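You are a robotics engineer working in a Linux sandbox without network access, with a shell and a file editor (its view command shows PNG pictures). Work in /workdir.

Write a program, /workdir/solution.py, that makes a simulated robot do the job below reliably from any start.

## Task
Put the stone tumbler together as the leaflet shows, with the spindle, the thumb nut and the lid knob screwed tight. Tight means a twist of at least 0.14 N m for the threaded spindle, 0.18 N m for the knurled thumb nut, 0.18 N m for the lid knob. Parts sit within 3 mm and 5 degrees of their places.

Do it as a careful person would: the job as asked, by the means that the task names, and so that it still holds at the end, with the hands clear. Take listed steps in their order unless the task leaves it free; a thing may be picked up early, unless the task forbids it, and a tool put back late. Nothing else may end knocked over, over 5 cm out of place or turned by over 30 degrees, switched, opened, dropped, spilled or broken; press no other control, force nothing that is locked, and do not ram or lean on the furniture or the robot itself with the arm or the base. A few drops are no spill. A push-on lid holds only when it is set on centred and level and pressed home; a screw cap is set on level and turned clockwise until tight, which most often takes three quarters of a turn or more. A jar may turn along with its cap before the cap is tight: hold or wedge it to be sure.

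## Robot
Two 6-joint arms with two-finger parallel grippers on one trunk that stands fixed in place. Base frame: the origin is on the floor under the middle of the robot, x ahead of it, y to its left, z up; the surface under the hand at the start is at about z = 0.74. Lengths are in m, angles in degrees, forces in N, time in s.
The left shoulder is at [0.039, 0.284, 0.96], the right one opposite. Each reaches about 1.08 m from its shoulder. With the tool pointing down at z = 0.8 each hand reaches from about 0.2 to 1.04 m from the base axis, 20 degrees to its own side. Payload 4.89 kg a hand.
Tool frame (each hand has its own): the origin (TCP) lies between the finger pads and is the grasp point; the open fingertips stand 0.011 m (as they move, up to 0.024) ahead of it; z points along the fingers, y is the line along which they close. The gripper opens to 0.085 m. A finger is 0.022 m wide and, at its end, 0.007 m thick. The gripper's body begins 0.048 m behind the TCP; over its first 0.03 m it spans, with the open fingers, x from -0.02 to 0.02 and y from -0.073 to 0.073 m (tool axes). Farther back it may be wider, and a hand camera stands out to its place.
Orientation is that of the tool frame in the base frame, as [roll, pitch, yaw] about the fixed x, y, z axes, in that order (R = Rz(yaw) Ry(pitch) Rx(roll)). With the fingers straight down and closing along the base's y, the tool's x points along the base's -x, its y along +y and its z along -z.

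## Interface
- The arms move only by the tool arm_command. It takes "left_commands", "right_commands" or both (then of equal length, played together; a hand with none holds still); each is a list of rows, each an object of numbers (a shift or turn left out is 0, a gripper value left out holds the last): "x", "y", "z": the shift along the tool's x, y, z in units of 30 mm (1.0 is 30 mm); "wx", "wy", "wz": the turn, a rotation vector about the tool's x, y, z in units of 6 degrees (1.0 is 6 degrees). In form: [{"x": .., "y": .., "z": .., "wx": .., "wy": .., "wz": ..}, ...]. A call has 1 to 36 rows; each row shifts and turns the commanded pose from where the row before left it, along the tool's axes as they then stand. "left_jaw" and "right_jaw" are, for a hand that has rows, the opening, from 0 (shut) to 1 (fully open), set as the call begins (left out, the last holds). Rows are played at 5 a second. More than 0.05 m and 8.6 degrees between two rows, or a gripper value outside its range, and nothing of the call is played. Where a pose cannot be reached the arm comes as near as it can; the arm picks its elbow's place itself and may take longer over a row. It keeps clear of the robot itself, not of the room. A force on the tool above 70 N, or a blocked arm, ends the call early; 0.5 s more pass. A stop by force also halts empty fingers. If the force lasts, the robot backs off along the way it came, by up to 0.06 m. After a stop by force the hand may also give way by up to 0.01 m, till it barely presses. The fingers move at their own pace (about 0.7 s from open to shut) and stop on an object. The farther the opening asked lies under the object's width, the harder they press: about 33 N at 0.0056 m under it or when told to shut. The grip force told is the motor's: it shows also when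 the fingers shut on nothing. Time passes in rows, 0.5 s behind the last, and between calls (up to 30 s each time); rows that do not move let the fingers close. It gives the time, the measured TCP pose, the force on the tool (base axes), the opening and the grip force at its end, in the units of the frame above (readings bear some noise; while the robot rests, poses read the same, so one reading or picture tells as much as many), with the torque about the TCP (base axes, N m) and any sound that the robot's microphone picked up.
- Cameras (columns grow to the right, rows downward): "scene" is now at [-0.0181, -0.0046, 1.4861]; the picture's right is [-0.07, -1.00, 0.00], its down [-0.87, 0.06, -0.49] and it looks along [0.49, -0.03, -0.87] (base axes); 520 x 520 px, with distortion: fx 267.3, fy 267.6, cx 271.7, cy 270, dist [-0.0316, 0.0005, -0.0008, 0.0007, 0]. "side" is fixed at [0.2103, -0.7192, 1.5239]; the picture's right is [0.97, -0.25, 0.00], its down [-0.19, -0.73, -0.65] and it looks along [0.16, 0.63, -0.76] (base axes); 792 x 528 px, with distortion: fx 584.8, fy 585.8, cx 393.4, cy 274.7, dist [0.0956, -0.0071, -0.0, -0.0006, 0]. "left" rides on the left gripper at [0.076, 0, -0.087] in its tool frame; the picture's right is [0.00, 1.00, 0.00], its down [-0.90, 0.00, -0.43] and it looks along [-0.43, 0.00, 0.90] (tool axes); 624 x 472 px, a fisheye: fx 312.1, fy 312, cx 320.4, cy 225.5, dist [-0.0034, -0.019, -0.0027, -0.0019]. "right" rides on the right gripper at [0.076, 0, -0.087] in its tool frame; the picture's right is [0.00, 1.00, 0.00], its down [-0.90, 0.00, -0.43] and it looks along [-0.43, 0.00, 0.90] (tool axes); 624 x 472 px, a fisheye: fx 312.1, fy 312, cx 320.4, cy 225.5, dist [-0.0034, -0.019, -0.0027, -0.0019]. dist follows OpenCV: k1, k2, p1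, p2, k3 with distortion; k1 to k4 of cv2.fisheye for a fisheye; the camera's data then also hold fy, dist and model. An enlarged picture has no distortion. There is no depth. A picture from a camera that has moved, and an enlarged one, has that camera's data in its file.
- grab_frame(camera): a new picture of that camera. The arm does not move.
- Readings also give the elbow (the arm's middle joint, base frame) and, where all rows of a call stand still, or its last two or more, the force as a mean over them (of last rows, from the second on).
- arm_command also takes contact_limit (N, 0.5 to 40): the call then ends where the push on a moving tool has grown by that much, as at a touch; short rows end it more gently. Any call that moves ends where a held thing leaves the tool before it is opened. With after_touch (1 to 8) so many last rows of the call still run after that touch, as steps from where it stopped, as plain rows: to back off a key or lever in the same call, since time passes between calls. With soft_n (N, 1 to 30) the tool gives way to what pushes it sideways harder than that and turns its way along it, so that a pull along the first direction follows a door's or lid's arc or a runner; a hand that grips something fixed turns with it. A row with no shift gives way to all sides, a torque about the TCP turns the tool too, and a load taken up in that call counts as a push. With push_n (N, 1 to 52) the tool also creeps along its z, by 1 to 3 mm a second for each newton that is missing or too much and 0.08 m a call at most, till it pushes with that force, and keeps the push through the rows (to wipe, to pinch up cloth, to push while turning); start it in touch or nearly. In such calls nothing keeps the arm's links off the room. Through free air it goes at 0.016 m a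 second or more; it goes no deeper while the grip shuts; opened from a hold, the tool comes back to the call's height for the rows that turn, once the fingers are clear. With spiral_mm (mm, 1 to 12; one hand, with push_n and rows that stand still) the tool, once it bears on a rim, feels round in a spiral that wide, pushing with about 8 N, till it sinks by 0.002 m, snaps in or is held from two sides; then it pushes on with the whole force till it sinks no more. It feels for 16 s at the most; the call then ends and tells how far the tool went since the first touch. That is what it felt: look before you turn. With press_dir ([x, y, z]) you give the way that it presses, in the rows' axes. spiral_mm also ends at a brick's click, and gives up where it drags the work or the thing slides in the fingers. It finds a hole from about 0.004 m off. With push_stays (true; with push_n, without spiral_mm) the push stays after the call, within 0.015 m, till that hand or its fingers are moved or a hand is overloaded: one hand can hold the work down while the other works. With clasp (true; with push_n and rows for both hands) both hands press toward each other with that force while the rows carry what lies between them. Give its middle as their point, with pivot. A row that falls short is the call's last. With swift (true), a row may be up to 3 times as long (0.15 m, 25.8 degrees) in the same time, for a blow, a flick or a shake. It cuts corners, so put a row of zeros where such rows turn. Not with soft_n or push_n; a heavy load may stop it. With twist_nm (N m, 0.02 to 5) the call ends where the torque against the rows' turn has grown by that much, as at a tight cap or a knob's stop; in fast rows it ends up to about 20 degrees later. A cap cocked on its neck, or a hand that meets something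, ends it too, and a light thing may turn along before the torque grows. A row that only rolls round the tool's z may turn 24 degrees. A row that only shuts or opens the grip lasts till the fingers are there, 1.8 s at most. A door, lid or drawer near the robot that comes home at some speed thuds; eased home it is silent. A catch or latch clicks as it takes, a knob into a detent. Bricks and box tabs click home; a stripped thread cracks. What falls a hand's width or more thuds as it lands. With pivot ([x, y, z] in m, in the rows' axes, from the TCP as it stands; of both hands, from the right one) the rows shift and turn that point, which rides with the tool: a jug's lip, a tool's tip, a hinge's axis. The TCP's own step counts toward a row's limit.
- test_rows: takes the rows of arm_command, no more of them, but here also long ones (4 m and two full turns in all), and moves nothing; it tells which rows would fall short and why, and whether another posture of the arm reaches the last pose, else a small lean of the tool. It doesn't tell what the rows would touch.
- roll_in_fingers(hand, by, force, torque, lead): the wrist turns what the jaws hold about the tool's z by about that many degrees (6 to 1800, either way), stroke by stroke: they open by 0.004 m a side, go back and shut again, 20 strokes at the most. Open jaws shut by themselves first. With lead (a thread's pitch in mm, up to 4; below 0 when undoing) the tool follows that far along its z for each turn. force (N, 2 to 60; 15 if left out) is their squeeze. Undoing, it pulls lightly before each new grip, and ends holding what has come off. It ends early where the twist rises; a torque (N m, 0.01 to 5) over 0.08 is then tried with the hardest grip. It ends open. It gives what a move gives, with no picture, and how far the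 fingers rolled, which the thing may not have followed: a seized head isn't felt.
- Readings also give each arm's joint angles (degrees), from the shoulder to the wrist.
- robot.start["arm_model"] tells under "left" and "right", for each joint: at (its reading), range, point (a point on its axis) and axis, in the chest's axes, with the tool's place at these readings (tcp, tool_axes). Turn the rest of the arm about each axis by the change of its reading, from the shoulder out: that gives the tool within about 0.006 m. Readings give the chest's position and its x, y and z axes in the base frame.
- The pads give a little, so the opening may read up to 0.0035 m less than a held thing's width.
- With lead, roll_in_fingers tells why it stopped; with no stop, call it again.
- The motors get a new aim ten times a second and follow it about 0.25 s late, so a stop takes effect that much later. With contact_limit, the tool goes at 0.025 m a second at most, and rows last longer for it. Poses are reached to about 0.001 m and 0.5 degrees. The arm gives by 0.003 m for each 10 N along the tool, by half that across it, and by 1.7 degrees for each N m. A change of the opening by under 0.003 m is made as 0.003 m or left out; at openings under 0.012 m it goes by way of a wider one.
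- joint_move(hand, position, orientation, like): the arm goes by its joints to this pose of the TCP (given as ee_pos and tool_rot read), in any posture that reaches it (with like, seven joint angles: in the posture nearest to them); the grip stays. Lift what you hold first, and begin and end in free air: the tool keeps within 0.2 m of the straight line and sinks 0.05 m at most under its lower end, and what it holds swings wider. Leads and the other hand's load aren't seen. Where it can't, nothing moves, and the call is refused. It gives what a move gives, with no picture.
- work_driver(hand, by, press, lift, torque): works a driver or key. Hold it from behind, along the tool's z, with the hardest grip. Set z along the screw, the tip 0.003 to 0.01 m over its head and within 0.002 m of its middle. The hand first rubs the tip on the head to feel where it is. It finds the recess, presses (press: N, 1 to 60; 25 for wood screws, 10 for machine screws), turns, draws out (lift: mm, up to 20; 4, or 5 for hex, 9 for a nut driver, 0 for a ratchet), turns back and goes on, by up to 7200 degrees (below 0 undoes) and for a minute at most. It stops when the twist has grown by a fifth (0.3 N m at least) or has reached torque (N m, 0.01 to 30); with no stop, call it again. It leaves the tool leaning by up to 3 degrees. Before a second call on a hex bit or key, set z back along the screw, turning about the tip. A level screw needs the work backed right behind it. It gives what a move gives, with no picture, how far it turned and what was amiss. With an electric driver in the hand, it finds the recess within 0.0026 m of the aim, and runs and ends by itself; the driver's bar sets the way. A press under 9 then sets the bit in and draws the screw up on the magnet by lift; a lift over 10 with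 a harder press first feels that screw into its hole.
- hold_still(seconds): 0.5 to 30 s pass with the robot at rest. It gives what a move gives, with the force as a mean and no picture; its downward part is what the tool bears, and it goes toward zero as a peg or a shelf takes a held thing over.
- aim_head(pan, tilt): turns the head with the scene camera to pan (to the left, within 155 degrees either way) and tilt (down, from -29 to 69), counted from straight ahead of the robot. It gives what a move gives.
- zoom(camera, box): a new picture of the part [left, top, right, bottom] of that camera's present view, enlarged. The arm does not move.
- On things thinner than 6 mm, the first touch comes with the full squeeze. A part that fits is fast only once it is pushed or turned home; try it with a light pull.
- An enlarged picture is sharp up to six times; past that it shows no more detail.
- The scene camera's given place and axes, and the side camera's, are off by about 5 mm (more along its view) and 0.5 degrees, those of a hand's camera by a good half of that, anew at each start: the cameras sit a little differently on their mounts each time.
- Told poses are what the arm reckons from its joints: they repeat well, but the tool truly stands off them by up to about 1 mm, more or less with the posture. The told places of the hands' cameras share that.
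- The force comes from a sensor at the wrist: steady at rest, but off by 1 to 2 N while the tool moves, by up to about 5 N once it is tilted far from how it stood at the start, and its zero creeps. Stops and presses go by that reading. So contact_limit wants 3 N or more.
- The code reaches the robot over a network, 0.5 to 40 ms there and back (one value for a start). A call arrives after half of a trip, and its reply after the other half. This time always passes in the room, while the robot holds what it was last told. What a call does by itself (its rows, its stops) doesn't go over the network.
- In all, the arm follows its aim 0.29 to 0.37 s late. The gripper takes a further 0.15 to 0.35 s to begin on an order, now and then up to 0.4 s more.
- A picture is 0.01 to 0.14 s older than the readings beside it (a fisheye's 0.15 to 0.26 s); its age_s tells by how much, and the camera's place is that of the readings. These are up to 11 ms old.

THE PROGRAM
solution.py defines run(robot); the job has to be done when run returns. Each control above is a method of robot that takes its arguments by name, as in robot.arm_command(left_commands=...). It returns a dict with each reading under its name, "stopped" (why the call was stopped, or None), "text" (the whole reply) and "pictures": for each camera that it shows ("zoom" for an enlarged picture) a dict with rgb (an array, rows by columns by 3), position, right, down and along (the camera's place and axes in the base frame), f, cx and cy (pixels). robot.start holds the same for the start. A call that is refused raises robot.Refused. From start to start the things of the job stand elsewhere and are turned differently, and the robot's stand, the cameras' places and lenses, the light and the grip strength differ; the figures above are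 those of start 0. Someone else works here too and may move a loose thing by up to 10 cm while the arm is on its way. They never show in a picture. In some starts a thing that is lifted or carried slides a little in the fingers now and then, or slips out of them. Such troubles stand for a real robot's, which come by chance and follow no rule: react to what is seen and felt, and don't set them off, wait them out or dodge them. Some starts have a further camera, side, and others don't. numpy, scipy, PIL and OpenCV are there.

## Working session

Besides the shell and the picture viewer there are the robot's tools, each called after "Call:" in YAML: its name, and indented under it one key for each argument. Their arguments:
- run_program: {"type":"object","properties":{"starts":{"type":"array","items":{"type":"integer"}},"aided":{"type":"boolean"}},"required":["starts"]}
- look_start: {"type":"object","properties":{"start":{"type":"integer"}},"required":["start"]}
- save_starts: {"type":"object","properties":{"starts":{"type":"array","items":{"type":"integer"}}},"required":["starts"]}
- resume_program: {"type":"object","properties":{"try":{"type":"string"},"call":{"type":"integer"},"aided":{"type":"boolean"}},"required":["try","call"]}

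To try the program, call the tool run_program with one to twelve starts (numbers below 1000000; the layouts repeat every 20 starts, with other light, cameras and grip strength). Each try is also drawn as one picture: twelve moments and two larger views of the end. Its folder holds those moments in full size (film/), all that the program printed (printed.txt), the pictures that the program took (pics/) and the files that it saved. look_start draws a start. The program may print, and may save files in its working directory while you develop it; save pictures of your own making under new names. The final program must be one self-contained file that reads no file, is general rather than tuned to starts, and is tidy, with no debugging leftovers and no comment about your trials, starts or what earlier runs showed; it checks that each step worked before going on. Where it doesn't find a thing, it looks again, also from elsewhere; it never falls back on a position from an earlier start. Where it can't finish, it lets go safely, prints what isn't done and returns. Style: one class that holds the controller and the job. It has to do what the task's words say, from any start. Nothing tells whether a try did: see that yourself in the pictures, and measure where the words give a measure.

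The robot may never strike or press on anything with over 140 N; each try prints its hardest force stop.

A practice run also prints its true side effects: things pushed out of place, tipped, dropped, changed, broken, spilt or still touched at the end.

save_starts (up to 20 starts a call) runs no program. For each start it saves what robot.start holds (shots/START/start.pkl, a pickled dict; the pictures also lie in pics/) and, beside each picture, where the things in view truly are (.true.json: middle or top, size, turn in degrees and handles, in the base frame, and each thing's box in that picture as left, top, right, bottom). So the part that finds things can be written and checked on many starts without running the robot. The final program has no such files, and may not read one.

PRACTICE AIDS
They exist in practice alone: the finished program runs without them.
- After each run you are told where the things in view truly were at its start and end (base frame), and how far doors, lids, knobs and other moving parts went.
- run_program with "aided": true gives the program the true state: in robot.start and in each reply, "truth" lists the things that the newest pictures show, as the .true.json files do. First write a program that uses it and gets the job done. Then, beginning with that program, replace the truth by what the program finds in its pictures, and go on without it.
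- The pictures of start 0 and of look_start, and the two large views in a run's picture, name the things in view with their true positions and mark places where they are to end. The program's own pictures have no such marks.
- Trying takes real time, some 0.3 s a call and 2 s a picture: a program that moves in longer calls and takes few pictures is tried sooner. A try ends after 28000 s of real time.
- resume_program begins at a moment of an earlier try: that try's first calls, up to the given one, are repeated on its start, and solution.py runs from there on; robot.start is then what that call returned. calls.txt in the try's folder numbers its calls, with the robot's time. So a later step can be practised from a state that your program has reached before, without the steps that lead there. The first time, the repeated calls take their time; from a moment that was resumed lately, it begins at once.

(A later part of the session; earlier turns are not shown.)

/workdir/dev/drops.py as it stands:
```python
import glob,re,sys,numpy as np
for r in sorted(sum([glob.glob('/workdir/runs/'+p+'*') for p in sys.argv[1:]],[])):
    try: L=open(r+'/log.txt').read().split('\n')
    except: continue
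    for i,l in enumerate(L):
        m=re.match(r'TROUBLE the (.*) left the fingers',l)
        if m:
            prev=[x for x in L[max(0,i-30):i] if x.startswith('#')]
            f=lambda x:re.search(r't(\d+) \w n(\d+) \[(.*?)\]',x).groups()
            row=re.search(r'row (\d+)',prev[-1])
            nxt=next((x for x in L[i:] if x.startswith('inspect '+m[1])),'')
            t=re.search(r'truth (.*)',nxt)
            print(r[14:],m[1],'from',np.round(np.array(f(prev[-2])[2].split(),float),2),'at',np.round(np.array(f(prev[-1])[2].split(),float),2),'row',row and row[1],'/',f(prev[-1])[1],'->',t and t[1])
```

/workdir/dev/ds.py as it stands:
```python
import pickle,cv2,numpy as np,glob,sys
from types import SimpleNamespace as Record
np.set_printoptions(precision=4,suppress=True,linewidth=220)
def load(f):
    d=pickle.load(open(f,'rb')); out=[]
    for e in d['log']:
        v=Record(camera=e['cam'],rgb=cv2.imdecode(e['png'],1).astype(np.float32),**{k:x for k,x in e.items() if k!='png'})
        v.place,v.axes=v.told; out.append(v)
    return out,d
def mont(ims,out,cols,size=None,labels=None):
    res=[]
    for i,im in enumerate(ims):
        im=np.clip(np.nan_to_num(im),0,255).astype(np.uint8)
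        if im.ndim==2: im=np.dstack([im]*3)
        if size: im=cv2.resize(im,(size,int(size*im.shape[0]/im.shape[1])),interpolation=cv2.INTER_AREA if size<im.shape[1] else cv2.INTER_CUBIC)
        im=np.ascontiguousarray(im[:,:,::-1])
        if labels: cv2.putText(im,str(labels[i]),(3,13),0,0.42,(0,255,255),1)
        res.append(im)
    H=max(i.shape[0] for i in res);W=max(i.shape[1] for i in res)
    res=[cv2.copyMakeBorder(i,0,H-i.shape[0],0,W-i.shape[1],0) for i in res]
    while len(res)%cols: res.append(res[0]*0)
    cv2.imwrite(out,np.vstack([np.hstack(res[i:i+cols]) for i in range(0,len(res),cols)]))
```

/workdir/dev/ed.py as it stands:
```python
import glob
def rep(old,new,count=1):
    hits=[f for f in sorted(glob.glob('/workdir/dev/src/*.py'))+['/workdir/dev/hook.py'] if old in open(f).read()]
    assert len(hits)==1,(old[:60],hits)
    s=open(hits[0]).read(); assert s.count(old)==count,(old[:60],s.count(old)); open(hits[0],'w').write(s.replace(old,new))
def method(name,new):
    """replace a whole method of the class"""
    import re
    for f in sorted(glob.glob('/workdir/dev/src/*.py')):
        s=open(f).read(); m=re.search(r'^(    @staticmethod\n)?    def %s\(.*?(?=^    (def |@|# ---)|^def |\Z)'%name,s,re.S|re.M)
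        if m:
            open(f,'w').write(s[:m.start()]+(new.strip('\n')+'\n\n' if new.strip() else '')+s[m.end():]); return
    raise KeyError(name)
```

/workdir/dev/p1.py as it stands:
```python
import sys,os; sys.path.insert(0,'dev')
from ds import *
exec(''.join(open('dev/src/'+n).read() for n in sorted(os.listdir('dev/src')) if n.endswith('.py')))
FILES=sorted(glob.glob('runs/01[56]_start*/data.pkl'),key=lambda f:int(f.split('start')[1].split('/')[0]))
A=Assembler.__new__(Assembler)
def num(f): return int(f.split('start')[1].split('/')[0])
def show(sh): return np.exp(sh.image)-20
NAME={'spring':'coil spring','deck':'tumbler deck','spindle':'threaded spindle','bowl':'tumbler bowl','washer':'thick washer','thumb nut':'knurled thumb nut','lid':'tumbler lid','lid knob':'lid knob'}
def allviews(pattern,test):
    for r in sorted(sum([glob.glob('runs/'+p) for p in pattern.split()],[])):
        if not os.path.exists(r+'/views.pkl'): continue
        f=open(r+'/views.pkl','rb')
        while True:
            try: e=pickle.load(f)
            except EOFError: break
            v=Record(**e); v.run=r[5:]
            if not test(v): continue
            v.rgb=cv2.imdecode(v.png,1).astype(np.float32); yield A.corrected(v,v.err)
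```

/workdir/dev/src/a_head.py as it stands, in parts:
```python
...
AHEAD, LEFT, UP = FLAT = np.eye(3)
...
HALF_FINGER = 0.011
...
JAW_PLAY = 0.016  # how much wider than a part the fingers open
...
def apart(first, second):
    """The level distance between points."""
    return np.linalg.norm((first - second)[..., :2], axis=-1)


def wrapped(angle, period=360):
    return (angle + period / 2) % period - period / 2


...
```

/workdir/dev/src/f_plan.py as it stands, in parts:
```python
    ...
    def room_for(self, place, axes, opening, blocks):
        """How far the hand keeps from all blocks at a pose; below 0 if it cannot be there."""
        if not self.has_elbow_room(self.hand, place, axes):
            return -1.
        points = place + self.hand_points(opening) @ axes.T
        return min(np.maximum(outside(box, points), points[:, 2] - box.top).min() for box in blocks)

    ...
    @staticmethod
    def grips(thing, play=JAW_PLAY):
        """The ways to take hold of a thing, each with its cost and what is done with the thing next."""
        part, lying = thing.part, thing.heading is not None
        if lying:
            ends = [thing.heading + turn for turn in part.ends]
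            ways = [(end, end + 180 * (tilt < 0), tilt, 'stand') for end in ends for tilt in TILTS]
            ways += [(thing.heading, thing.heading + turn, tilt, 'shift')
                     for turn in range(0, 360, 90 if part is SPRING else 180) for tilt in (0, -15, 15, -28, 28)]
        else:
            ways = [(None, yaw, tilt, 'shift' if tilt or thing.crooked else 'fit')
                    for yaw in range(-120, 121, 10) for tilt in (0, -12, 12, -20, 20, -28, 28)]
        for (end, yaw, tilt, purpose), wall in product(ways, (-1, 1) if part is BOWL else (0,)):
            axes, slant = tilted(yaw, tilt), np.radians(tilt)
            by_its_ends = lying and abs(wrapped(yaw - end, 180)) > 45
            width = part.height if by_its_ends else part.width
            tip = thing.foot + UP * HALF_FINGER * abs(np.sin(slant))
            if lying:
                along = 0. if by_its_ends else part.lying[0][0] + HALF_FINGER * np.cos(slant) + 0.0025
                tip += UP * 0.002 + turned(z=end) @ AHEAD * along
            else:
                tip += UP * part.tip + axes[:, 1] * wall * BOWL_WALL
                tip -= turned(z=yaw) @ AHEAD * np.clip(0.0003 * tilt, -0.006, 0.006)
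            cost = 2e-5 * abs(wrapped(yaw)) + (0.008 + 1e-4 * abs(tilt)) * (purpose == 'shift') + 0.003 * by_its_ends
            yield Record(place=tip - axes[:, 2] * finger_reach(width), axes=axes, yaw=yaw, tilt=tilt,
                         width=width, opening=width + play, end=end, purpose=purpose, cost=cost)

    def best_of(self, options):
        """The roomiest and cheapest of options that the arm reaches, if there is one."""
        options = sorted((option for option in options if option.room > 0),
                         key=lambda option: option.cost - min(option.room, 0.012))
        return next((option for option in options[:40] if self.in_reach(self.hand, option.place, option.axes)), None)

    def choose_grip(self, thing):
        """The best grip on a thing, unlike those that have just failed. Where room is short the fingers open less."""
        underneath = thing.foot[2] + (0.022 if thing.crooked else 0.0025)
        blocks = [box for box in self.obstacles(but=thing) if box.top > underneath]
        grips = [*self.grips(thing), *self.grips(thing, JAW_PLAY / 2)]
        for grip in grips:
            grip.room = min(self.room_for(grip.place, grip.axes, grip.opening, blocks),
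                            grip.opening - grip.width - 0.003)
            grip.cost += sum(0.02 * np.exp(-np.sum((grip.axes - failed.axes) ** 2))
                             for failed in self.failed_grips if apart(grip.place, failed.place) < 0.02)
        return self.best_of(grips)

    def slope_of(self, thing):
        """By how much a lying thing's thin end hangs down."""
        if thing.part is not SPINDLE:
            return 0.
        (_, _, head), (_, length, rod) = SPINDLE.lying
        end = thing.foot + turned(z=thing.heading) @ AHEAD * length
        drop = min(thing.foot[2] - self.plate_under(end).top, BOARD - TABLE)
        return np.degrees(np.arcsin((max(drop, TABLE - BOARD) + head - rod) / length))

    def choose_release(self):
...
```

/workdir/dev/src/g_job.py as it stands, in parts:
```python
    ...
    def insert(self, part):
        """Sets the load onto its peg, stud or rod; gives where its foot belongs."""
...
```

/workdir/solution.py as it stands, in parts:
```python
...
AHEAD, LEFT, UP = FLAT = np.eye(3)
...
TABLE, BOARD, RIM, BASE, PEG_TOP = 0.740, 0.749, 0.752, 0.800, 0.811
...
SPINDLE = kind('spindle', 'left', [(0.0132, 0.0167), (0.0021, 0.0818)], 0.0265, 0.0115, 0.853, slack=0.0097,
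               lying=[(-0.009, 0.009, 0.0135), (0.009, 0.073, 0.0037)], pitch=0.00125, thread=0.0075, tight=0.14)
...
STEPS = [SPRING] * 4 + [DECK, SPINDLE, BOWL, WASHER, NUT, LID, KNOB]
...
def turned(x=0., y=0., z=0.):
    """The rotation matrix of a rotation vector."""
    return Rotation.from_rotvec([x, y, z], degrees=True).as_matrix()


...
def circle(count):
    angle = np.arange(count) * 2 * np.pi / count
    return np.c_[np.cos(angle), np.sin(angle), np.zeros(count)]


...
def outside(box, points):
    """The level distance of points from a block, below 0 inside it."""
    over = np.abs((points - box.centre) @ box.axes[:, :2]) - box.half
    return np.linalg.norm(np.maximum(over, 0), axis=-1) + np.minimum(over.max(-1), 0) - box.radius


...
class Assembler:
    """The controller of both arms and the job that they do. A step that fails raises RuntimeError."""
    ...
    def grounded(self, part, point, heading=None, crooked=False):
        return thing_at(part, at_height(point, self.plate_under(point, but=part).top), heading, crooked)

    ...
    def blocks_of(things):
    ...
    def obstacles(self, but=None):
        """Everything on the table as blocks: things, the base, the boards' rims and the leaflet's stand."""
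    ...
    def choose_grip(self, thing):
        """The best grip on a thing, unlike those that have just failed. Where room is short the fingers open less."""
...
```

```bash
cd /workdir && python dev/drops.py 02 03 | cut -c1-200 | head -120; cat > /tmp/t.py <<'EOF'
exec(open('dev/p1.py').read())
vs=[v for v in allviews('025_start63',lambda v:465<v.n<480)]
mont([v.rgb for v in vs],'my/w.png',4,300,[(v.n,v.tag) for v in vs])
EOF
python /tmp/t.py
```

```text
020_start0 spindle from [0.33 0.24 0.78] at [0.33 0.23 0.92] row 8 / 20 -> ([0.39, 0.202, 0.758], 99)
020_start3 thumb nut from [ 0.61 -0.35  0.78] at [ 0.61 -0.35  0.98] row 10 / 22 -> ([0.607, -0.353, 0.755], 0)
020_start6 spindle from [0.44 0.24 0.78] at [0.4  0.24 0.92] row 20 / 34 -> ([0.355, 0.128, 0.757], 101)
021_start12 spring from [0.38 0.18 0.79] at [0.39 0.17 0.89] row 5 / 21 -> ([0.385, 0.176, 0.765], 0)
021_start12 spring from [0.39 0.18 0.79] at [0.39 0.18 0.89] row 4 / 21 -> ([0.387, 0.178, 0.765], 0)
021_start12 spindle from [0.44 0.2  0.78] at [0.43 0.2  0.9 ] row 5 / 20 -> ([0.435, 0.197, 0.79], 0)
021_start14 spring from [0.25 0.3  0.77] at [0.32 0.24 0.8 ] row 29 / 29 -> ([0.4, 0.384, 0.765], 0)
021_start15 spindle from [0.46 0.24 0.78] at [0.52 0.08 0.92] row 13 / 20 -> ([0.493, 0.157, 0.79], 0)
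021_start15 washer from [ 0.42 -0.35  0.77] at [ 0.47 -0.24  0.98] row 14 / 24 -> ([0.427, -0.303, 0.753], 0)
021_start6 spindle from [0.45 0.24 0.77] at [0.45 0.24 0.89] row 5 / 14 -> ([0.42, 0.237, 0.758], 99)
021_start6 spindle from [0.45 0.23 0.77] at [0.45 0.24 0.91] row 7 / 15 -> ([0.343, 0.195, 0.758], 99)
022_start18 bowl from [ 0.45 -0.25  0.82] at [ 0.45 -0.25  0.95] row 5 / 21 -> ([0.45, -0.183, 0.783], 0)
022_start8 spring from [0.4  0.18 0.79] at [0.48 0.1  0.89] row 10 / 22 -> ([0.43, 0.183, 0.758], 90)
023_start8 spring from [0.35 0.13 0.78] at [ 0.57 -0.02  0.89] row 15 / 23 -> ([0.523, 0.07, 0.76], 96)
023_start8 lid knob from [ 0.59 -0.26  0.78] at [ 0.59 -0.26  0.95] row 7 / 18 -> ([0.595, -0.293, 0.759], 180)
024_start8 lid knob from [ 0.56 -0.33  0.78] at [ 0.57 -0.32  0.8 ] row 36 / 36 -> ([0.495, -0.233, 0.759], 180)
025_start60 spring from [0.4  0.21 0.79] at [ 0.42 -0.    0.89] row None / 15 -> ([0.413, 0.052, 0.756], 0)
025_start60 spring from [0.36 0.17 0.79] at [ 0.42 -0.03  0.89] row None / 16 -> ([0.396, 0.048, 0.756], 0)
025_start61 spring from [0.41 0.3  0.86] at [0.43 0.29 0.8 ] row None / 6 -> ([0.42, 0.286, 0.758], 90)
025_start61 spring from [0.41 0.28 0.78] at [0.43 0.32 0.81] row None / 30 -> None
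025_start62 spring from [0.29 0.17 0.77] at [0.39 0.16 0.86] row None / 13 -> ([0.513, 0.275, 0.765], 0)
025_start62 spring from [0.31 0.07 0.78] at [0.47 0.02 0.89] row None / 17 -> ([0.4, 0.027, 0.749], 90)
025_start62 spring from [0.43 0.23 0.79] at [ 0.57 -0.08  0.89] row None / 20 -> ([0.393, 0.157, 0.765], 180)
025_start63 spring from [0.54 0.3  0.78] at [0.57 0.21 0.89] row None / 23 -> ([0.596, 0.4, 0.749], 90)
025_start63 spindle from [0.48 0.2  0.77] at [0.49 0.19 0.89] row None / 34 -> ([0.477, 0.209, 0.758], 99)
025_start63 spindle from [0.47 0.2  0.77] at [0.47 0.2  0.89] row 5 / 34 -> ([0.581, 0.251, 0.758], 99)
025_start63 spindle from [0.59 0.24 0.78] at [0.6  0.24 0.92] row 26 / 34 -> ([0.746, 0.164, 0.758], 99)
025_start63 spindle from [0.74 0.15 0.78] at [0.7  0.16 0.8 ] row 34 / 34 -> ([0.704, 0.16, 0.79], 0)
025_start63 bowl from [ 0.56 -0.3   0.82] at [ 0.58 -0.25  1.03] row None / 21 -> ([0.563, -0.247, 0.783], 0)
025_start63 washer from [ 0.54 -0.37  0.77] at [ 0.64 -0.05  0.98] row None / 30 -> ([0.778, 0.029, 0.754], 90)
025_start64 spring from [0.46 0.29 0.79] at [0.65 0.05 0.89] row None / 18 -> ([0.445, 0.368, 0.756], 0)
025_start65 spring from [0.38 0.05 0.79] at [ 0.52 -0.04  0.87] row None / 18 -> ([0.481, -0.017, 0.816], 0)
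025_start65 spring from [0.26 0.09 0.78] at [0.35 0.02 0.89] row None / 20 -> ([0.286, 0.087, 0.758], 90)
025_start65 deck from [0.49 0.12 0.79] at [0.49 0.12 0.89] row None / 13 -> ([0.491, 0.114, 0.771], 0)
025_start65 bowl from [ 0.35 -0.35  0.82] at [ 0.35 -0.35  1.  ] row None / 22 -> ([0.356, -0.309, 0.783], 0)
025_start65 washer from [ 0.32 -0.42  0.78] at [ 0.33 -0.38  0.98] row None / 22 -> ([0.303, -0.421, 0.753], 0)
025_start65 lid knob from [ 0.52 -0.25  0.78] at [ 0.5  -0.12  0.98] row None / 23 -> ([0.525, -0.154, 0.75], 180)
025_start66 spring from [0.43 0.37 0.78] at [0.52 0.02 0.89] row None / 22 -> ([0.257, 0.185, 0.756], 0)
025_start66 bowl from [ 0.33 -0.25  0.82] at [ 0.33 -0.25  0.96] row 5 / 24 -> ([0.334, -0.183, 0.783], 0)
025_start66 lid from [ 0.49 -0.26  0.78] at [ 0.49 -0.25  0.98] row None / 21 -> ([0.489, -0.255, 0.757], 0)
025_start66 lid knob from [ 0.49 -0.13  0.78] at [ 0.51 -0.09  0.98] row None / 28 -> ([0.505, -0.168, 0.759], 0)
025_start67 spring from [0.48 0.27 0.78] at [ 0.48 -0.13  0.89] row None / 22 -> ([0.344, 0.081, 0.765], 0)
025_start67 deck from [0.57 0.12 0.79] at [0.46 0.12 0.92] row None / 13 -> ([0.488, 0.086, 0.772], 2)
025_start67 spindle from [0.4  0.14 0.77] at [0.4  0.13 0.9 ] row None / 34 -> ([0.393, 0.125, 0.758], 99)
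025_start67 bowl from [ 0.4  -0.35  0.82] at [ 0.4  -0.35  1.02] row None / 21 -> ([0.405, -0.295, 0.783], 0)
025_start67 washer from [ 0.37 -0.42  0.77] at [ 0.38 -0.41  0.98] row None / 30 -> ([0.397, -0.389, 0.753], 180)
025_start68 deck from [0.6  0.24 0.79] at [0.59 0.15 0.92] row None / 13 -> ([0.594, 0.179, 0.771], 0)
025_start68 spindle from [0.49 0.24 0.78] at [0.49 0.23 0.91] row None / 21 -> ([0.473, 0.302, 0.755], 107)
025_start68 spindle from [0.48 0.27 0.78] at [0.49 0.23 0.91] row 10 / 17 -> ([0.523, 0.17, 0.758], 99)
025_start68 bowl from [ 0.44 -0.35  0.82] at [ 0.44 -0.35  1.03] row None / 24 -> ([0.445, -0.297, 0.783], 0)
025_start68 thumb nut from [ 0.47 -0.4   0.78] at [ 0.5  -0.34  0.98] row None / 25 -> ([0.484, -0.363, 0.755], 0)
025_start68 lid from [ 0.59 -0.37  0.78] at [ 0.63 -0.22  0.98] row None / 22 -> ([0.619, -0.235, 0.773], 12)
025_start69 deck from [0.54 0.24 0.79] at [0.54 0.24 0.9 ] row None / 13 -> ([0.539, 0.239, 0.771], 0)
025_start69 bowl from [ 0.38 -0.27  0.82] at [ 0.52 -0.11  1.03] row None / 25 -> ([0.46, -0.205, 0.785], 2)
025_start69 washer from [ 0.4  -0.3   0.77] at [0.62 0.02 0.98] row None / 25 -> ([0.571, -0.011, 0.848], 11)
026_start8 lid knob from [ 0.59 -0.29  0.78] at [ 0.59 -0.29  0.94] row 6 / 36 -> ([0.571, -0.381, 0.764], 87)
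026_start8 lid knob from [ 0.51 -0.37  0.78] at [ 0.51 -0.37  0.99] row 9 / 36 -> ([0.515, -0.231, 0.764], 87)
029_start72 spring from [0.37 0.08 0.79] at [ 0.52 -0.01  0.87] row None / 16 -> ([0.412, 0.135, 0.765], 0)
029_start72 spring from [0.38 0.18 0.79] at [0.46 0.07 0.89] row None / 21 -> ([0.424, 0.115, 0.765], 0)
029_start72 bowl from [ 0.4  -0.34  0.82] at [ 0.49 -0.2   1.03] row None / 21 -> ([0.448, -0.242, 0.785], 2)
029_start72 thumb nut from [ 0.44 -0.39  0.78] at [ 0.53 -0.17  0.98] row None / 22 -> ([0.5, -0.243, 0.755], 0)
029_start72 lid from [ 0.55 -0.36  0.78] at [ 0.55 -0.28  0.98] row None / 21 -> ([0.552, -0.322, 0.757], 0)
029_start73 deck from [0.5  0.18 0.79] at [0.47 0.17 0.92] row 12 / 13 -> ([0.482, 0.15, 0.771], 0)
029_start73 deck from [0.48 0.15 0.79] at [0.47 0.17 0.92] row 12 / 13 -> ([0.46, 0.116, 0.767], 6)
029_start73 bowl from [ 0.37 -0.36  0.82] at [ 0.41 -0.28  1.03] row None / 25 -> ([0.381, -0.276, 0.783], 0)
029_start73 lid from [ 0.5  -0.34  0.78] at [ 0.5  -0.34  0.88] row 5 / 22 -> ([0.503, -0.336, 0.757], 0)
029_start74 thumb nut from [ 0.38 -0.27  0.78] at [ 0.48 -0.03  0.98] row None / 24 -> ([0.458, -0.079, 0.762], 90)
029_start74 lid from [ 0.5  -0.23  0.78] at [ 0.51 -0.08  0.98] row None / 22 -> ([0.511, -0.132, 0.773], 14)
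029_start75 spring from [0.43 0.31 0.79] at [0.52 0.15 0.89] row None / 19 -> ([0.424, 0.124, 0.765], 0)
029_start75 deck from [0.62 0.18 0.79] at [0.59 0.18 0.9 ] row None / 13 -> ([0.611, 0.191, 0.771], 0)
029_start75 spindle from [0.48 0.25 0.78] at [0.48 0.25 0.81] row 32 / 34 -> ([0.514, 0.305, 0.791], 11)
029_start76 spring from [0.26 0.07 0.78] at [0.3  0.05 0.87] row None / 21 -> ([0.26, 0.066, 0.756], 0)
029_start76 washer from [ 0.3  -0.39  0.78] at [ 0.36 -0.31  0.98] row None / 21 -> ([0.281, -0.295, 0.753], 0)
029_start76 lid from [ 0.49 -0.36  0.78] at [ 0.52 -0.28  0.98] row None / 21 -> ([0.497, -0.331, 0.759], 1)
029_start77 spring from [0.28 0.17 0.79] at [0.31 0.13 0.89] row None / 18 -> ([0.26, 0.292, 0.765], 0)
029_start77 deck from [0.5  0.25 0.79] at [0.45 0.17 0.92] row None / 13 -> ([0.449, 0.171, 0.771], 0)
029_start77 spindle from [0.36 0.25 0.78] at [0.36 0.25 0.92] row None / 34 -> ([0.239, 0.124, 0.752], 114)
029_start77 spindle from [0.32 0.15 0.78] at [0.32 0.16 0.92] row 7 / 19 -> ([0.317, 0.156, 0.79], 0)
029_start77 bowl from [ 0.34 -0.3   0.82] at [ 0.44 -0.15  1.03] row None / 23 -> ([0.414, -0.166, 0.804], 32)
029_start77 bowl from [ 0.41 -0.24  0.82] at [ 0.42 -0.23  1.03] row 9 / 19 -> ([0.421, -0.253, 0.786], 2)
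029_start77 washer from [ 0.31 -0.36  0.78] at [ 0.32 -0.35  0.98] row None / 21 -> ([0.311, -0.444, 0.744], 0)
029_start78 spring from [0.46 0.27 0.79] at [0.46 0.26 0.89] row None / 18 -> ([0.459, 0.268, 0.765], 0)
029_start78 spring from [0.46 0.27 0.79] at [0.46 0.26 0.89] row 5 / 18 -> ([0.451, 0.238, 0.758], 90)
029_start78 washer from [ 0.38 -0.36  0.77] at [ 0.38 -0.36  0.95] row None / 31 -> None
029_start78 lid from [ 0.6  -0.26  0.78] at [ 0.56 -0.11  0.98] row None / 21 -> ([0.571, -0.156, 0.769], 11)
029_start79 deck from [0.6  0.28 0.79] at [0.56 0.28 0.9 ] row None / 13 -> ([0.602, 0.267, 0.771], 0)
029_start79 spindle from [0.46 0.25 0.77] at [0.46 0.28 0.91] row None / 17 -> ([0.441, 0.337, 0.758], 99)
029_start79 lid knob from [ 0.61 -0.07  0.78] at [ 0.61 -0.07  0.97] row None / 16 -> ([0.61, -0.073, 0.759], 0)
029_start80 spindle from [0.29 0.23 0.78] at [0.32 0.24 0.92] row None / 34 -> ([0.087, 0.314, 0.009], 99)
029_start81 spring from [0.31 0.21 0.79] at [0.39 0.06 0.89] row None / 16 -> ([0.348, 0.161, 0.758], 90)
029_start81 deck from [0.49 0.23 0.79] at [0.49 0.23 0.9 ] row 5 / 13 -> ([0.492, 0.234, 0.771], 0)
029_start81 washer from [ 0.32 -0.3   0.77] at [ 0.38 -0.17  0.98] row None / 24 -> ([0.352, -0.231, 0.753], 0)
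029_start81 thumb nut from [ 0.26 -0.35  0.77] at [ 0.26 -0.35  0.93] row None / 23 -> ([0.256, -0.362, 0.746], 0)
029_start81 thumb nut from [ 0.34 -0.28  0.78] at [ 0.34 -0.28  0.93] row 6 / 23 -> ([0.342, -0.282, 0.755], 0)
029_start81 lid from [ 0.51 -0.26  0.78] at [ 0.5  -0.18  0.98] row None / 21 -> ([0.504, -0.227, 0.757], 0)
029_start81 lid knob from [ 0.51 -0.13  0.78] at [ 0.51 -0.13  0.98] row None / 28 -> ([0.509, -0.131, 0.759], 0)
029_start82 spring from [0.29 0.17 0.77] at [0.34 0.18 0.85] row None / 13 -> ([0.284, 0.236, 0.749], 90)
029_start82 spring from [0.38 0.19 0.78] at [0.38 0.19 0.86] row 5 / 29 -> ([0.394, 0.185, 0.758], 90)
029_start82 deck from [0.55 0.16 0.79] at [0.54 0.16 0.91] row None / 13 -> ([0.548, 0.147, 0.771], 0)
029_start82 spindle from [0.38 0.28 0.77] at [0.38 0.26 0.92] row None / 34 -> ([0.429, 0.492, 0.749], 99)
029_start83 spring from [0.56 0.12 0.79] at [0.57 0.11 0.89] row None / 13 -> ([0.591, 0.103, 0.758], 90)
029_start83 deck from [0.69 0.23 0.79] at [0.62 0.19 0.91] row None / 13 -> ([0.677, 0.22, 0.771], 0)
029_start83 thumb nut from [ 0.6  -0.35  0.78] at [ 0.61 -0.33  0.96] row None / 22 -> ([0.609, -0.35, 0.755], 0)
030_start68 spindle from [0.47 0.23 0.78] at [0.47 0.23 0.81] row None / 26 -> ([0.566, 0.285, 0.756], 103)
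030_start68 bowl from [ 0.44 -0.35  0.82] at [ 0.51 -0.27  1.03] row None / 24 -> ([0.488, -0.239, 0.785], 2)
030_start68 lid from [ 0.59 -0.37  0.78] at [ 0.62 -0.26  0.98] row None / 22 -> ([0.595, -0.309, 0.769], 10)
030_start74 spindle from [0.39 0.39 0.78] at [0.39 0.37 0.81] row None / 26 -> ([0.415, 0.429, 0.755], 105)
030_start74 lid from [ 0.5  -0.23  0.78] at [ 0.51 -0.15  0.98] row None / 22 -> ([0.503, -0.213, 0.757], 0)
030_start75 spring from [0.5  0.17 0.79] at [0.53 0.12 0.86] row None / 13 -> ([0.489, 0.196, 0.758], 90)
030_start75 spring from [0.42 0.12 0.79] at [ 0.53 -0.07  0.89] row 13 / 15 -> ([0.48, -0.088, 0.809], 90)
030_start75 spindle from [0.49 0.25 0.78] at [0.48 0.25 0.81] row None / 26 -> ([0.458, 0.243, 0.758], 99)
030_start75 bowl from [ 0.46 -0.3   0.82] at [ 0.46 -0.3   1.03] row None / 21 -> ([0.457, -0.249, 0.783], 0)
030_start75 lid from [ 0.61 -0.32  0.78] at [ 0.6  -0.27  0.98] row None / 21 -> ([0.603, -0.305, 0.757], 0)
030_start78 spring from [0.36 0.34 0.78] at [0.36 0.33 0.89] row None / 23 -> ([0.358, 0.336, 0.756], 0)
030_start78 spindle from [0.51 0.22 0.77] at [0.52 0.22 0.81] row None / 26 -> ([0.514, 0.223, 0.79], 0)
030_start78 lid from [ 0.6  -0.26  0.78] at [ 0.59 -0.24  0.98] row None / 21 -> ([0.602, -0.26, 0.757], 0)
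030_start80 spindle from [0.29 0.23 0.78] at [0.32 0.24 0.81] row None / 26 -> ([0.26, 0.12, 0.755], 107)
030_start80 lid from [ 0.51 -0.32  0.78] at [ 0.5  -0.27  0.98] row None / 21 -> ([0.509, -0.317, 0.757], 0)
030_start81 spindle from [0.39 0.24 0.78] at [0.39 0.25 0.81] row None / 26 -> ([0.498, 0.339, 0.758], 99)
030_start81 lid from [ 0.51 -0.26  0.78] at [ 0.51 -0.24  0.9 ] row None / 21 -> ([0.508, -0.261, 0.757], 0)
```

View /workdir/my/w.png

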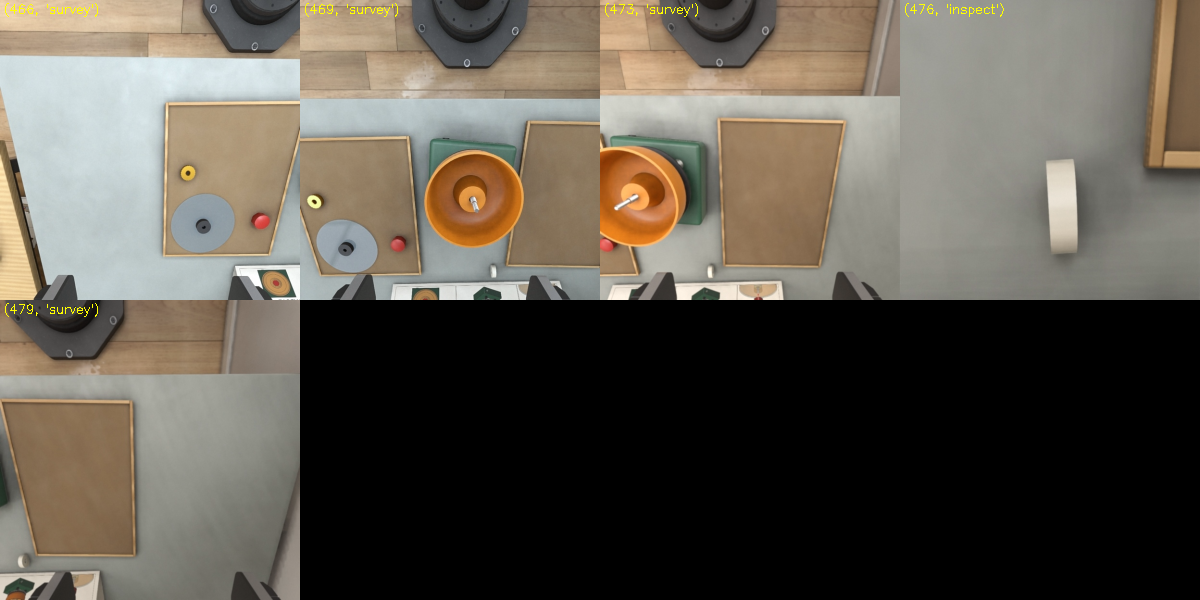

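```bash
cd /workdir && cp -r dev/src /tmp/src_035 && cp solution.py /tmp/final_035.py && cat > dev/mc.py <<'EOF'
exec(open('dev/p1.py').read())
import copy
from multiprocessing import Pool
def states():
    out=[]
    for r in sorted(glob.glob('runs/02[59]_start*')):
        fs=sorted(glob.glob(r+'/state_*.pkl')); by={}
        for f in fs:
            d=pickle.load(open(f,'rb')); by.setdefault(len(d['placed']),f)
        out.append(by)
    return out
def make(f):
    B=Assembler.__new__(Assembler); vars(B).update(pickle.load(open(f,'rb'))); B.failed_grips=[]; B.knob_heading=0.; B.load=None
    for t in B.placed+B.loose: t.part=next(p for p in STEPS if p.name==t.part.name); t.crooked=False
    B.in_reach=B.has_elbow_room
    B.robot=Record(say=lambda *a:None)
    return B
def body(B,t):
    if t.heading is None: return t.foot+circle(16)*t.part.radius, t.foot[2]
    pts=[]
    for s,e,h in t.part.lying:
        for a in np.linspace(s,e,6):
            for b in(-h,0,h): pts.append(t.foot+turned(z=t.heading)@[a,b,0])
    return np.array(pts),t.foot[2]
def free(B,t,old):
    pts,z=body(B,t)
    if t.part is SPINDLE and t.heading is not None:
        return all(outside(b,pts[:18] if b.top<=RIM else pts).min()>-0.0008 for b in B.obstacles(but=old) if b.top>z+0.001)
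    return all(outside(b,pts).min()>-0.0008 for b in B.obstacles(but=old) if b.top>z+0.001)
def scene(B,rng,lying):
    part=STEPS[len(B.placed)]; B.hand=part.side
    old=next((t for t in B.loose if t.part is part),None)
    if old is None: return None
    for _ in range(200):
        p=old.foot+rng.uniform(0,0.7)*(B.base.centre-old.foot)*[1,1,0]+np.r_[rng.normal(0,0.03,2),0]
        t=B.grounded(part,p,rng.uniform(0,360) if lying else None)
        if t.foot[2]>BOARD+1e-4 or not free(B,t,old): continue
        d=turned(z=(t.heading+90) if lying else rng.uniform(0,360))@AHEAD*0.001
        for k in range(int(rng.exponential(90 if lying and part is not SPINDLE else 25))):
            n=B.grounded(part,t.foot+d,t.heading)
            if n.foot[2]>t.foot[2]+1e-4 or not free(B,n,old): break
            t=n
        vars(old).update(vars(t)); return old
def job(a):
    f,lying,seed=a; B=make(f); t=scene(B,np.random.default_rng(seed),lying)
    if t is None: return None
    g=B.choose_grip(t)
    near=min(((outside(b,body(B,t)[0]).min(),o.part.name) for o in B.loose if o is not t for b in B.blocks_of([o])),default=(1,''))
    return dict(f=f,seed=seed,lying=lying,part=t.part.name,ok=g is not None,purpose=g and g.purpose,room=g and g.room,foot=t.foot,heading=t.heading,near=near,base=outside(B.base,body(B,t)[0]).min(),basex=B.base.centre[0])
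if __name__=='__main__':
    S=states(); jobs=[]
    for i,by in enumerate(S):
        for n,lying,k in((1,1,4),(3,1,4),(2,0,2),(5,1,4),(5,0,1),(7,0,2),(8,0,2),(10,0,2)):
            if n in by: jobs+=[(by[n],lying,i*1000+n*20+j) for j in range(k)]
    cv2.setNumThreads(1)
    with Pool(2) as p: R=[r for r in p.map(job,jobs,4) if r]
    pickle.dump(R,open('/tmp/mc.pkl','wb'))
    for key in sorted({(r['part'],r['lying']) for r in R}):
        Q=[r for r in R if (r['part'],r['lying'])==key]; print(key,len(Q),'no grip',sum(not r['ok'] for r in Q))
    for r in R:
        if not r['ok']: print(r['part'],r['f'][5:],r['seed'],r['foot'].round(3),r['heading'] and round(r['heading']),'near %.3f %s'%r['near'],'base %.3f'%r['base'])
EOF
time OMP_NUM_THREADS=1 OPENBLAS_NUM_THREADS=1 python dev/mc.py
```

```text
('lid knob', 0) 20 no grip 2
('spindle', 0) 18 no grip 0
('spindle', 1) 72 no grip 3
('spring', 0) 42 no grip 3
('spring', 1) 152 no grip 22
('thumb nut', 0) 26 no grip 0
('washer', 0) 30 no grip 0
spring 025_start61/state_080.pkl 1020 [0.446 0.297 0.749] 196 near -0.000 deck base 0.191
spring 025_start61/state_080.pkl 1023 [0.401 0.196 0.749] 324 near -0.000 spindle base 0.085
spring 025_start63/state_048.pkl 3023 [0.646 0.161 0.749] 288 near -0.000 deck base 0.115
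spring 025_start64/state_048.pkl 4021 [0.552 0.182 0.749] 266 near -0.000 deck base 0.083
spindle 025_start66/state_189.pkl 6103 [ 0.533 -0.099  0.749] 25 near 0.031 lid knob base 0.020
lid knob 025_start66/state_522.pkl 6201 [ 0.466 -0.068  0.74 ] None near 1.000  base -0.001
spring 025_start67/state_048.pkl 7023 [0.506 0.063 0.749] 274 near 0.002 deck base 0.045
spring 025_start67/state_112.pkl 7062 [0.309 0.248 0.74 ] 269 near 0.115 spindle base 0.258
lid knob 025_start67/state_534.pkl 7200 [ 0.538 -0.111  0.74 ] None near 1.000  base 0.007
spring 025_start68/state_067.pkl 8041 [ 0.509 -0.002  0.74 ] None near 0.187 deck base -0.000
spring 025_start69/state_048.pkl 9022 [0.433 0.208 0.749] 29 near -0.000 spindle base 0.110
spring 025_start69/state_048.pkl 9023 [0.452 0.054 0.74 ] 321 near 0.124 deck base -0.000
spring 025_start69/state_086.pkl 9063 [0.522 0.106 0.74 ] 191 near 0.053 deck base 0.000
spring 029_start72/state_067.pkl 10021 [ 0.451 -0.009  0.74 ] 171 near 0.101 deck base -0.000
spring 029_start72/state_067.pkl 10022 [0.448 0.036 0.74 ] 348 near 0.068 deck base 0.045
spring 029_start73/state_048.pkl 11022 [0.411 0.295 0.749] 309 near -0.000 spindle base 0.226
spring 029_start74/state_063.pkl 12022 [0.428 0.347 0.749] 194 near 0.000 deck base 0.184
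spring 029_start74/state_101.pkl 12062 [0.41  0.31  0.749] 292 near -0.001 deck base 0.141
spring 029_start75/state_061.pkl 13022 [0.468 0.048 0.74 ] 278 near 0.096 spring base -0.001
spring 029_start75/state_118.pkl 13060 [0.553 0.123 0.749] 259 near -0.001 deck base 0.044
spring 029_start75/state_099.pkl 13040 [0.528 0.072 0.74 ] None near 0.064 deck base -0.001
spring 029_start76/state_123.pkl 14060 [0.443 0.015 0.74 ] 355 near 0.051 deck base 0.005
spring 029_start76/state_123.pkl 14063 [0.41  0.011 0.74 ] 335 near 0.077 deck base 0.016
spring 029_start77/state_048.pkl 15022 [0.426 0.217 0.749] 326 near 0.002 deck base 0.151
spring 029_start78/state_048.pkl 16022 [0.489 0.107 0.74 ] 320 near 0.032 spindle base 0.006
spring 029_start78/state_149.pkl 16061 [-0.034  0.409  0.74 ] 73 near 0.547 spindle base 0.505
spring 029_start79/state_085.pkl 17040 [0.46 0.15 0.74] None near 0.024 spindle base -0.000
spring 029_start81/state_088.pkl 19020 [0.371 0.125 0.74 ] 187 near 0.075 deck base 0.018
spindle 029_start81/state_236.pkl 19103 [0.357 0.116 0.74 ] 107 near 1.000  base 0.008
spindle 029_start83/state_212.pkl 21103 [0.492 0.051 0.74 ] 265 near 1.000  base 0.001
real	0m49.732s
user	1m24.232s
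sys	0m1.530s
```

```bash
cd /workdir && python - <<'EOF'
import sys; sys.path.insert(0,'dev')
from ed import *
rep('''    def grips(thing, play=JAW_PLAY):
        """The ways to take hold of a thing, each with its cost and what is done with the thing next."""
''','''    def grips(thing, play=JAW_PLAY, aside=0., rise=0.):
        """The ways to take hold of a thing, each with its cost and what is done with the thing next.

        A grip that is aside from its proper spot, or raised over it, will only do for a shift.
        """
''')
rep('''            tip = thing.foot + UP * HALF_FINGER * abs(np.sin(slant))
''','''            tip = thing.foot + UP * (HALF_FINGER * abs(np.sin(slant)) + rise) + turned(z=yaw) @ AHEAD * aside
''')
rep('''            cost = 2e-5 * abs(wrapped(yaw)) + (0.008''','''            purpose = 'shift' if aside or rise else purpose
            cost = 2e-5 * abs(wrapped(yaw)) + (0.008''')
method('choose_grip','''
    def choose_grip(self, thing):
        """The best grip on a thing, unlike those that have just failed, if there is room for one.

        Where room is short the fingers open less, and then also take the thing off its middle.
        """
        underneath = thing.foot[2] + (0.022 if thing.crooked else 0.0025)
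        blocks = [box for box in self.obstacles(but=thing) if box.top > underneath]
        for offsets in ([(0., 0.)], product((-0.007, 0., 0.007), (0., 0.003))):
            grips = [grip for play, offset in product((JAW_PLAY, JAW_PLAY / 2), offsets)
                     for grip in self.grips(thing, play, *offset)]
            for grip in grips:
                grip.room = min(self.room_for(grip.place, grip.axes, grip.opening, blocks),
                                grip.opening - grip.width - 0.003)
                grip.cost += sum(0.02 * np.exp(-np.sum((grip.axes - failed.axes) ** 2))
                                 for failed in self.failed_grips if apart(grip.place, failed.place) < 0.02)
            best = self.best_of(grips)
            if best:
                return best
        return None
''')
EOF
time OMP_NUM_THREADS=1 OPENBLAS_NUM_THREADS=1 python dev/mc.py
```

```text
('lid knob', 0) 20 no grip 1
('spindle', 0) 18 no grip 0
('spindle', 1) 72 no grip 2
('spring', 0) 42 no grip 1
('spring', 1) 152 no grip 1
('thumb nut', 0) 26 no grip 0
('washer', 0) 30 no grip 0
spindle 025_start66/state_189.pkl 6103 [ 0.533 -0.099  0.749] 25 near 0.031 lid knob base 0.020
lid knob 025_start67/state_534.pkl 7200 [ 0.538 -0.111  0.74 ] None near 1.000  base 0.007
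spring 029_start75/state_099.pkl 13040 [0.528 0.072 0.74 ] None near 0.064 deck base -0.001
spring 029_start78/state_149.pkl 16061 [-0.034  0.409  0.74 ] 73 near 0.547 spindle base 0.505
spindle 029_start83/state_212.pkl 21103 [0.492 0.051 0.74 ] 265 near 1.000  base 0.001
real	0m53.570s
user	1m44.127s
sys	0m0.641s
```

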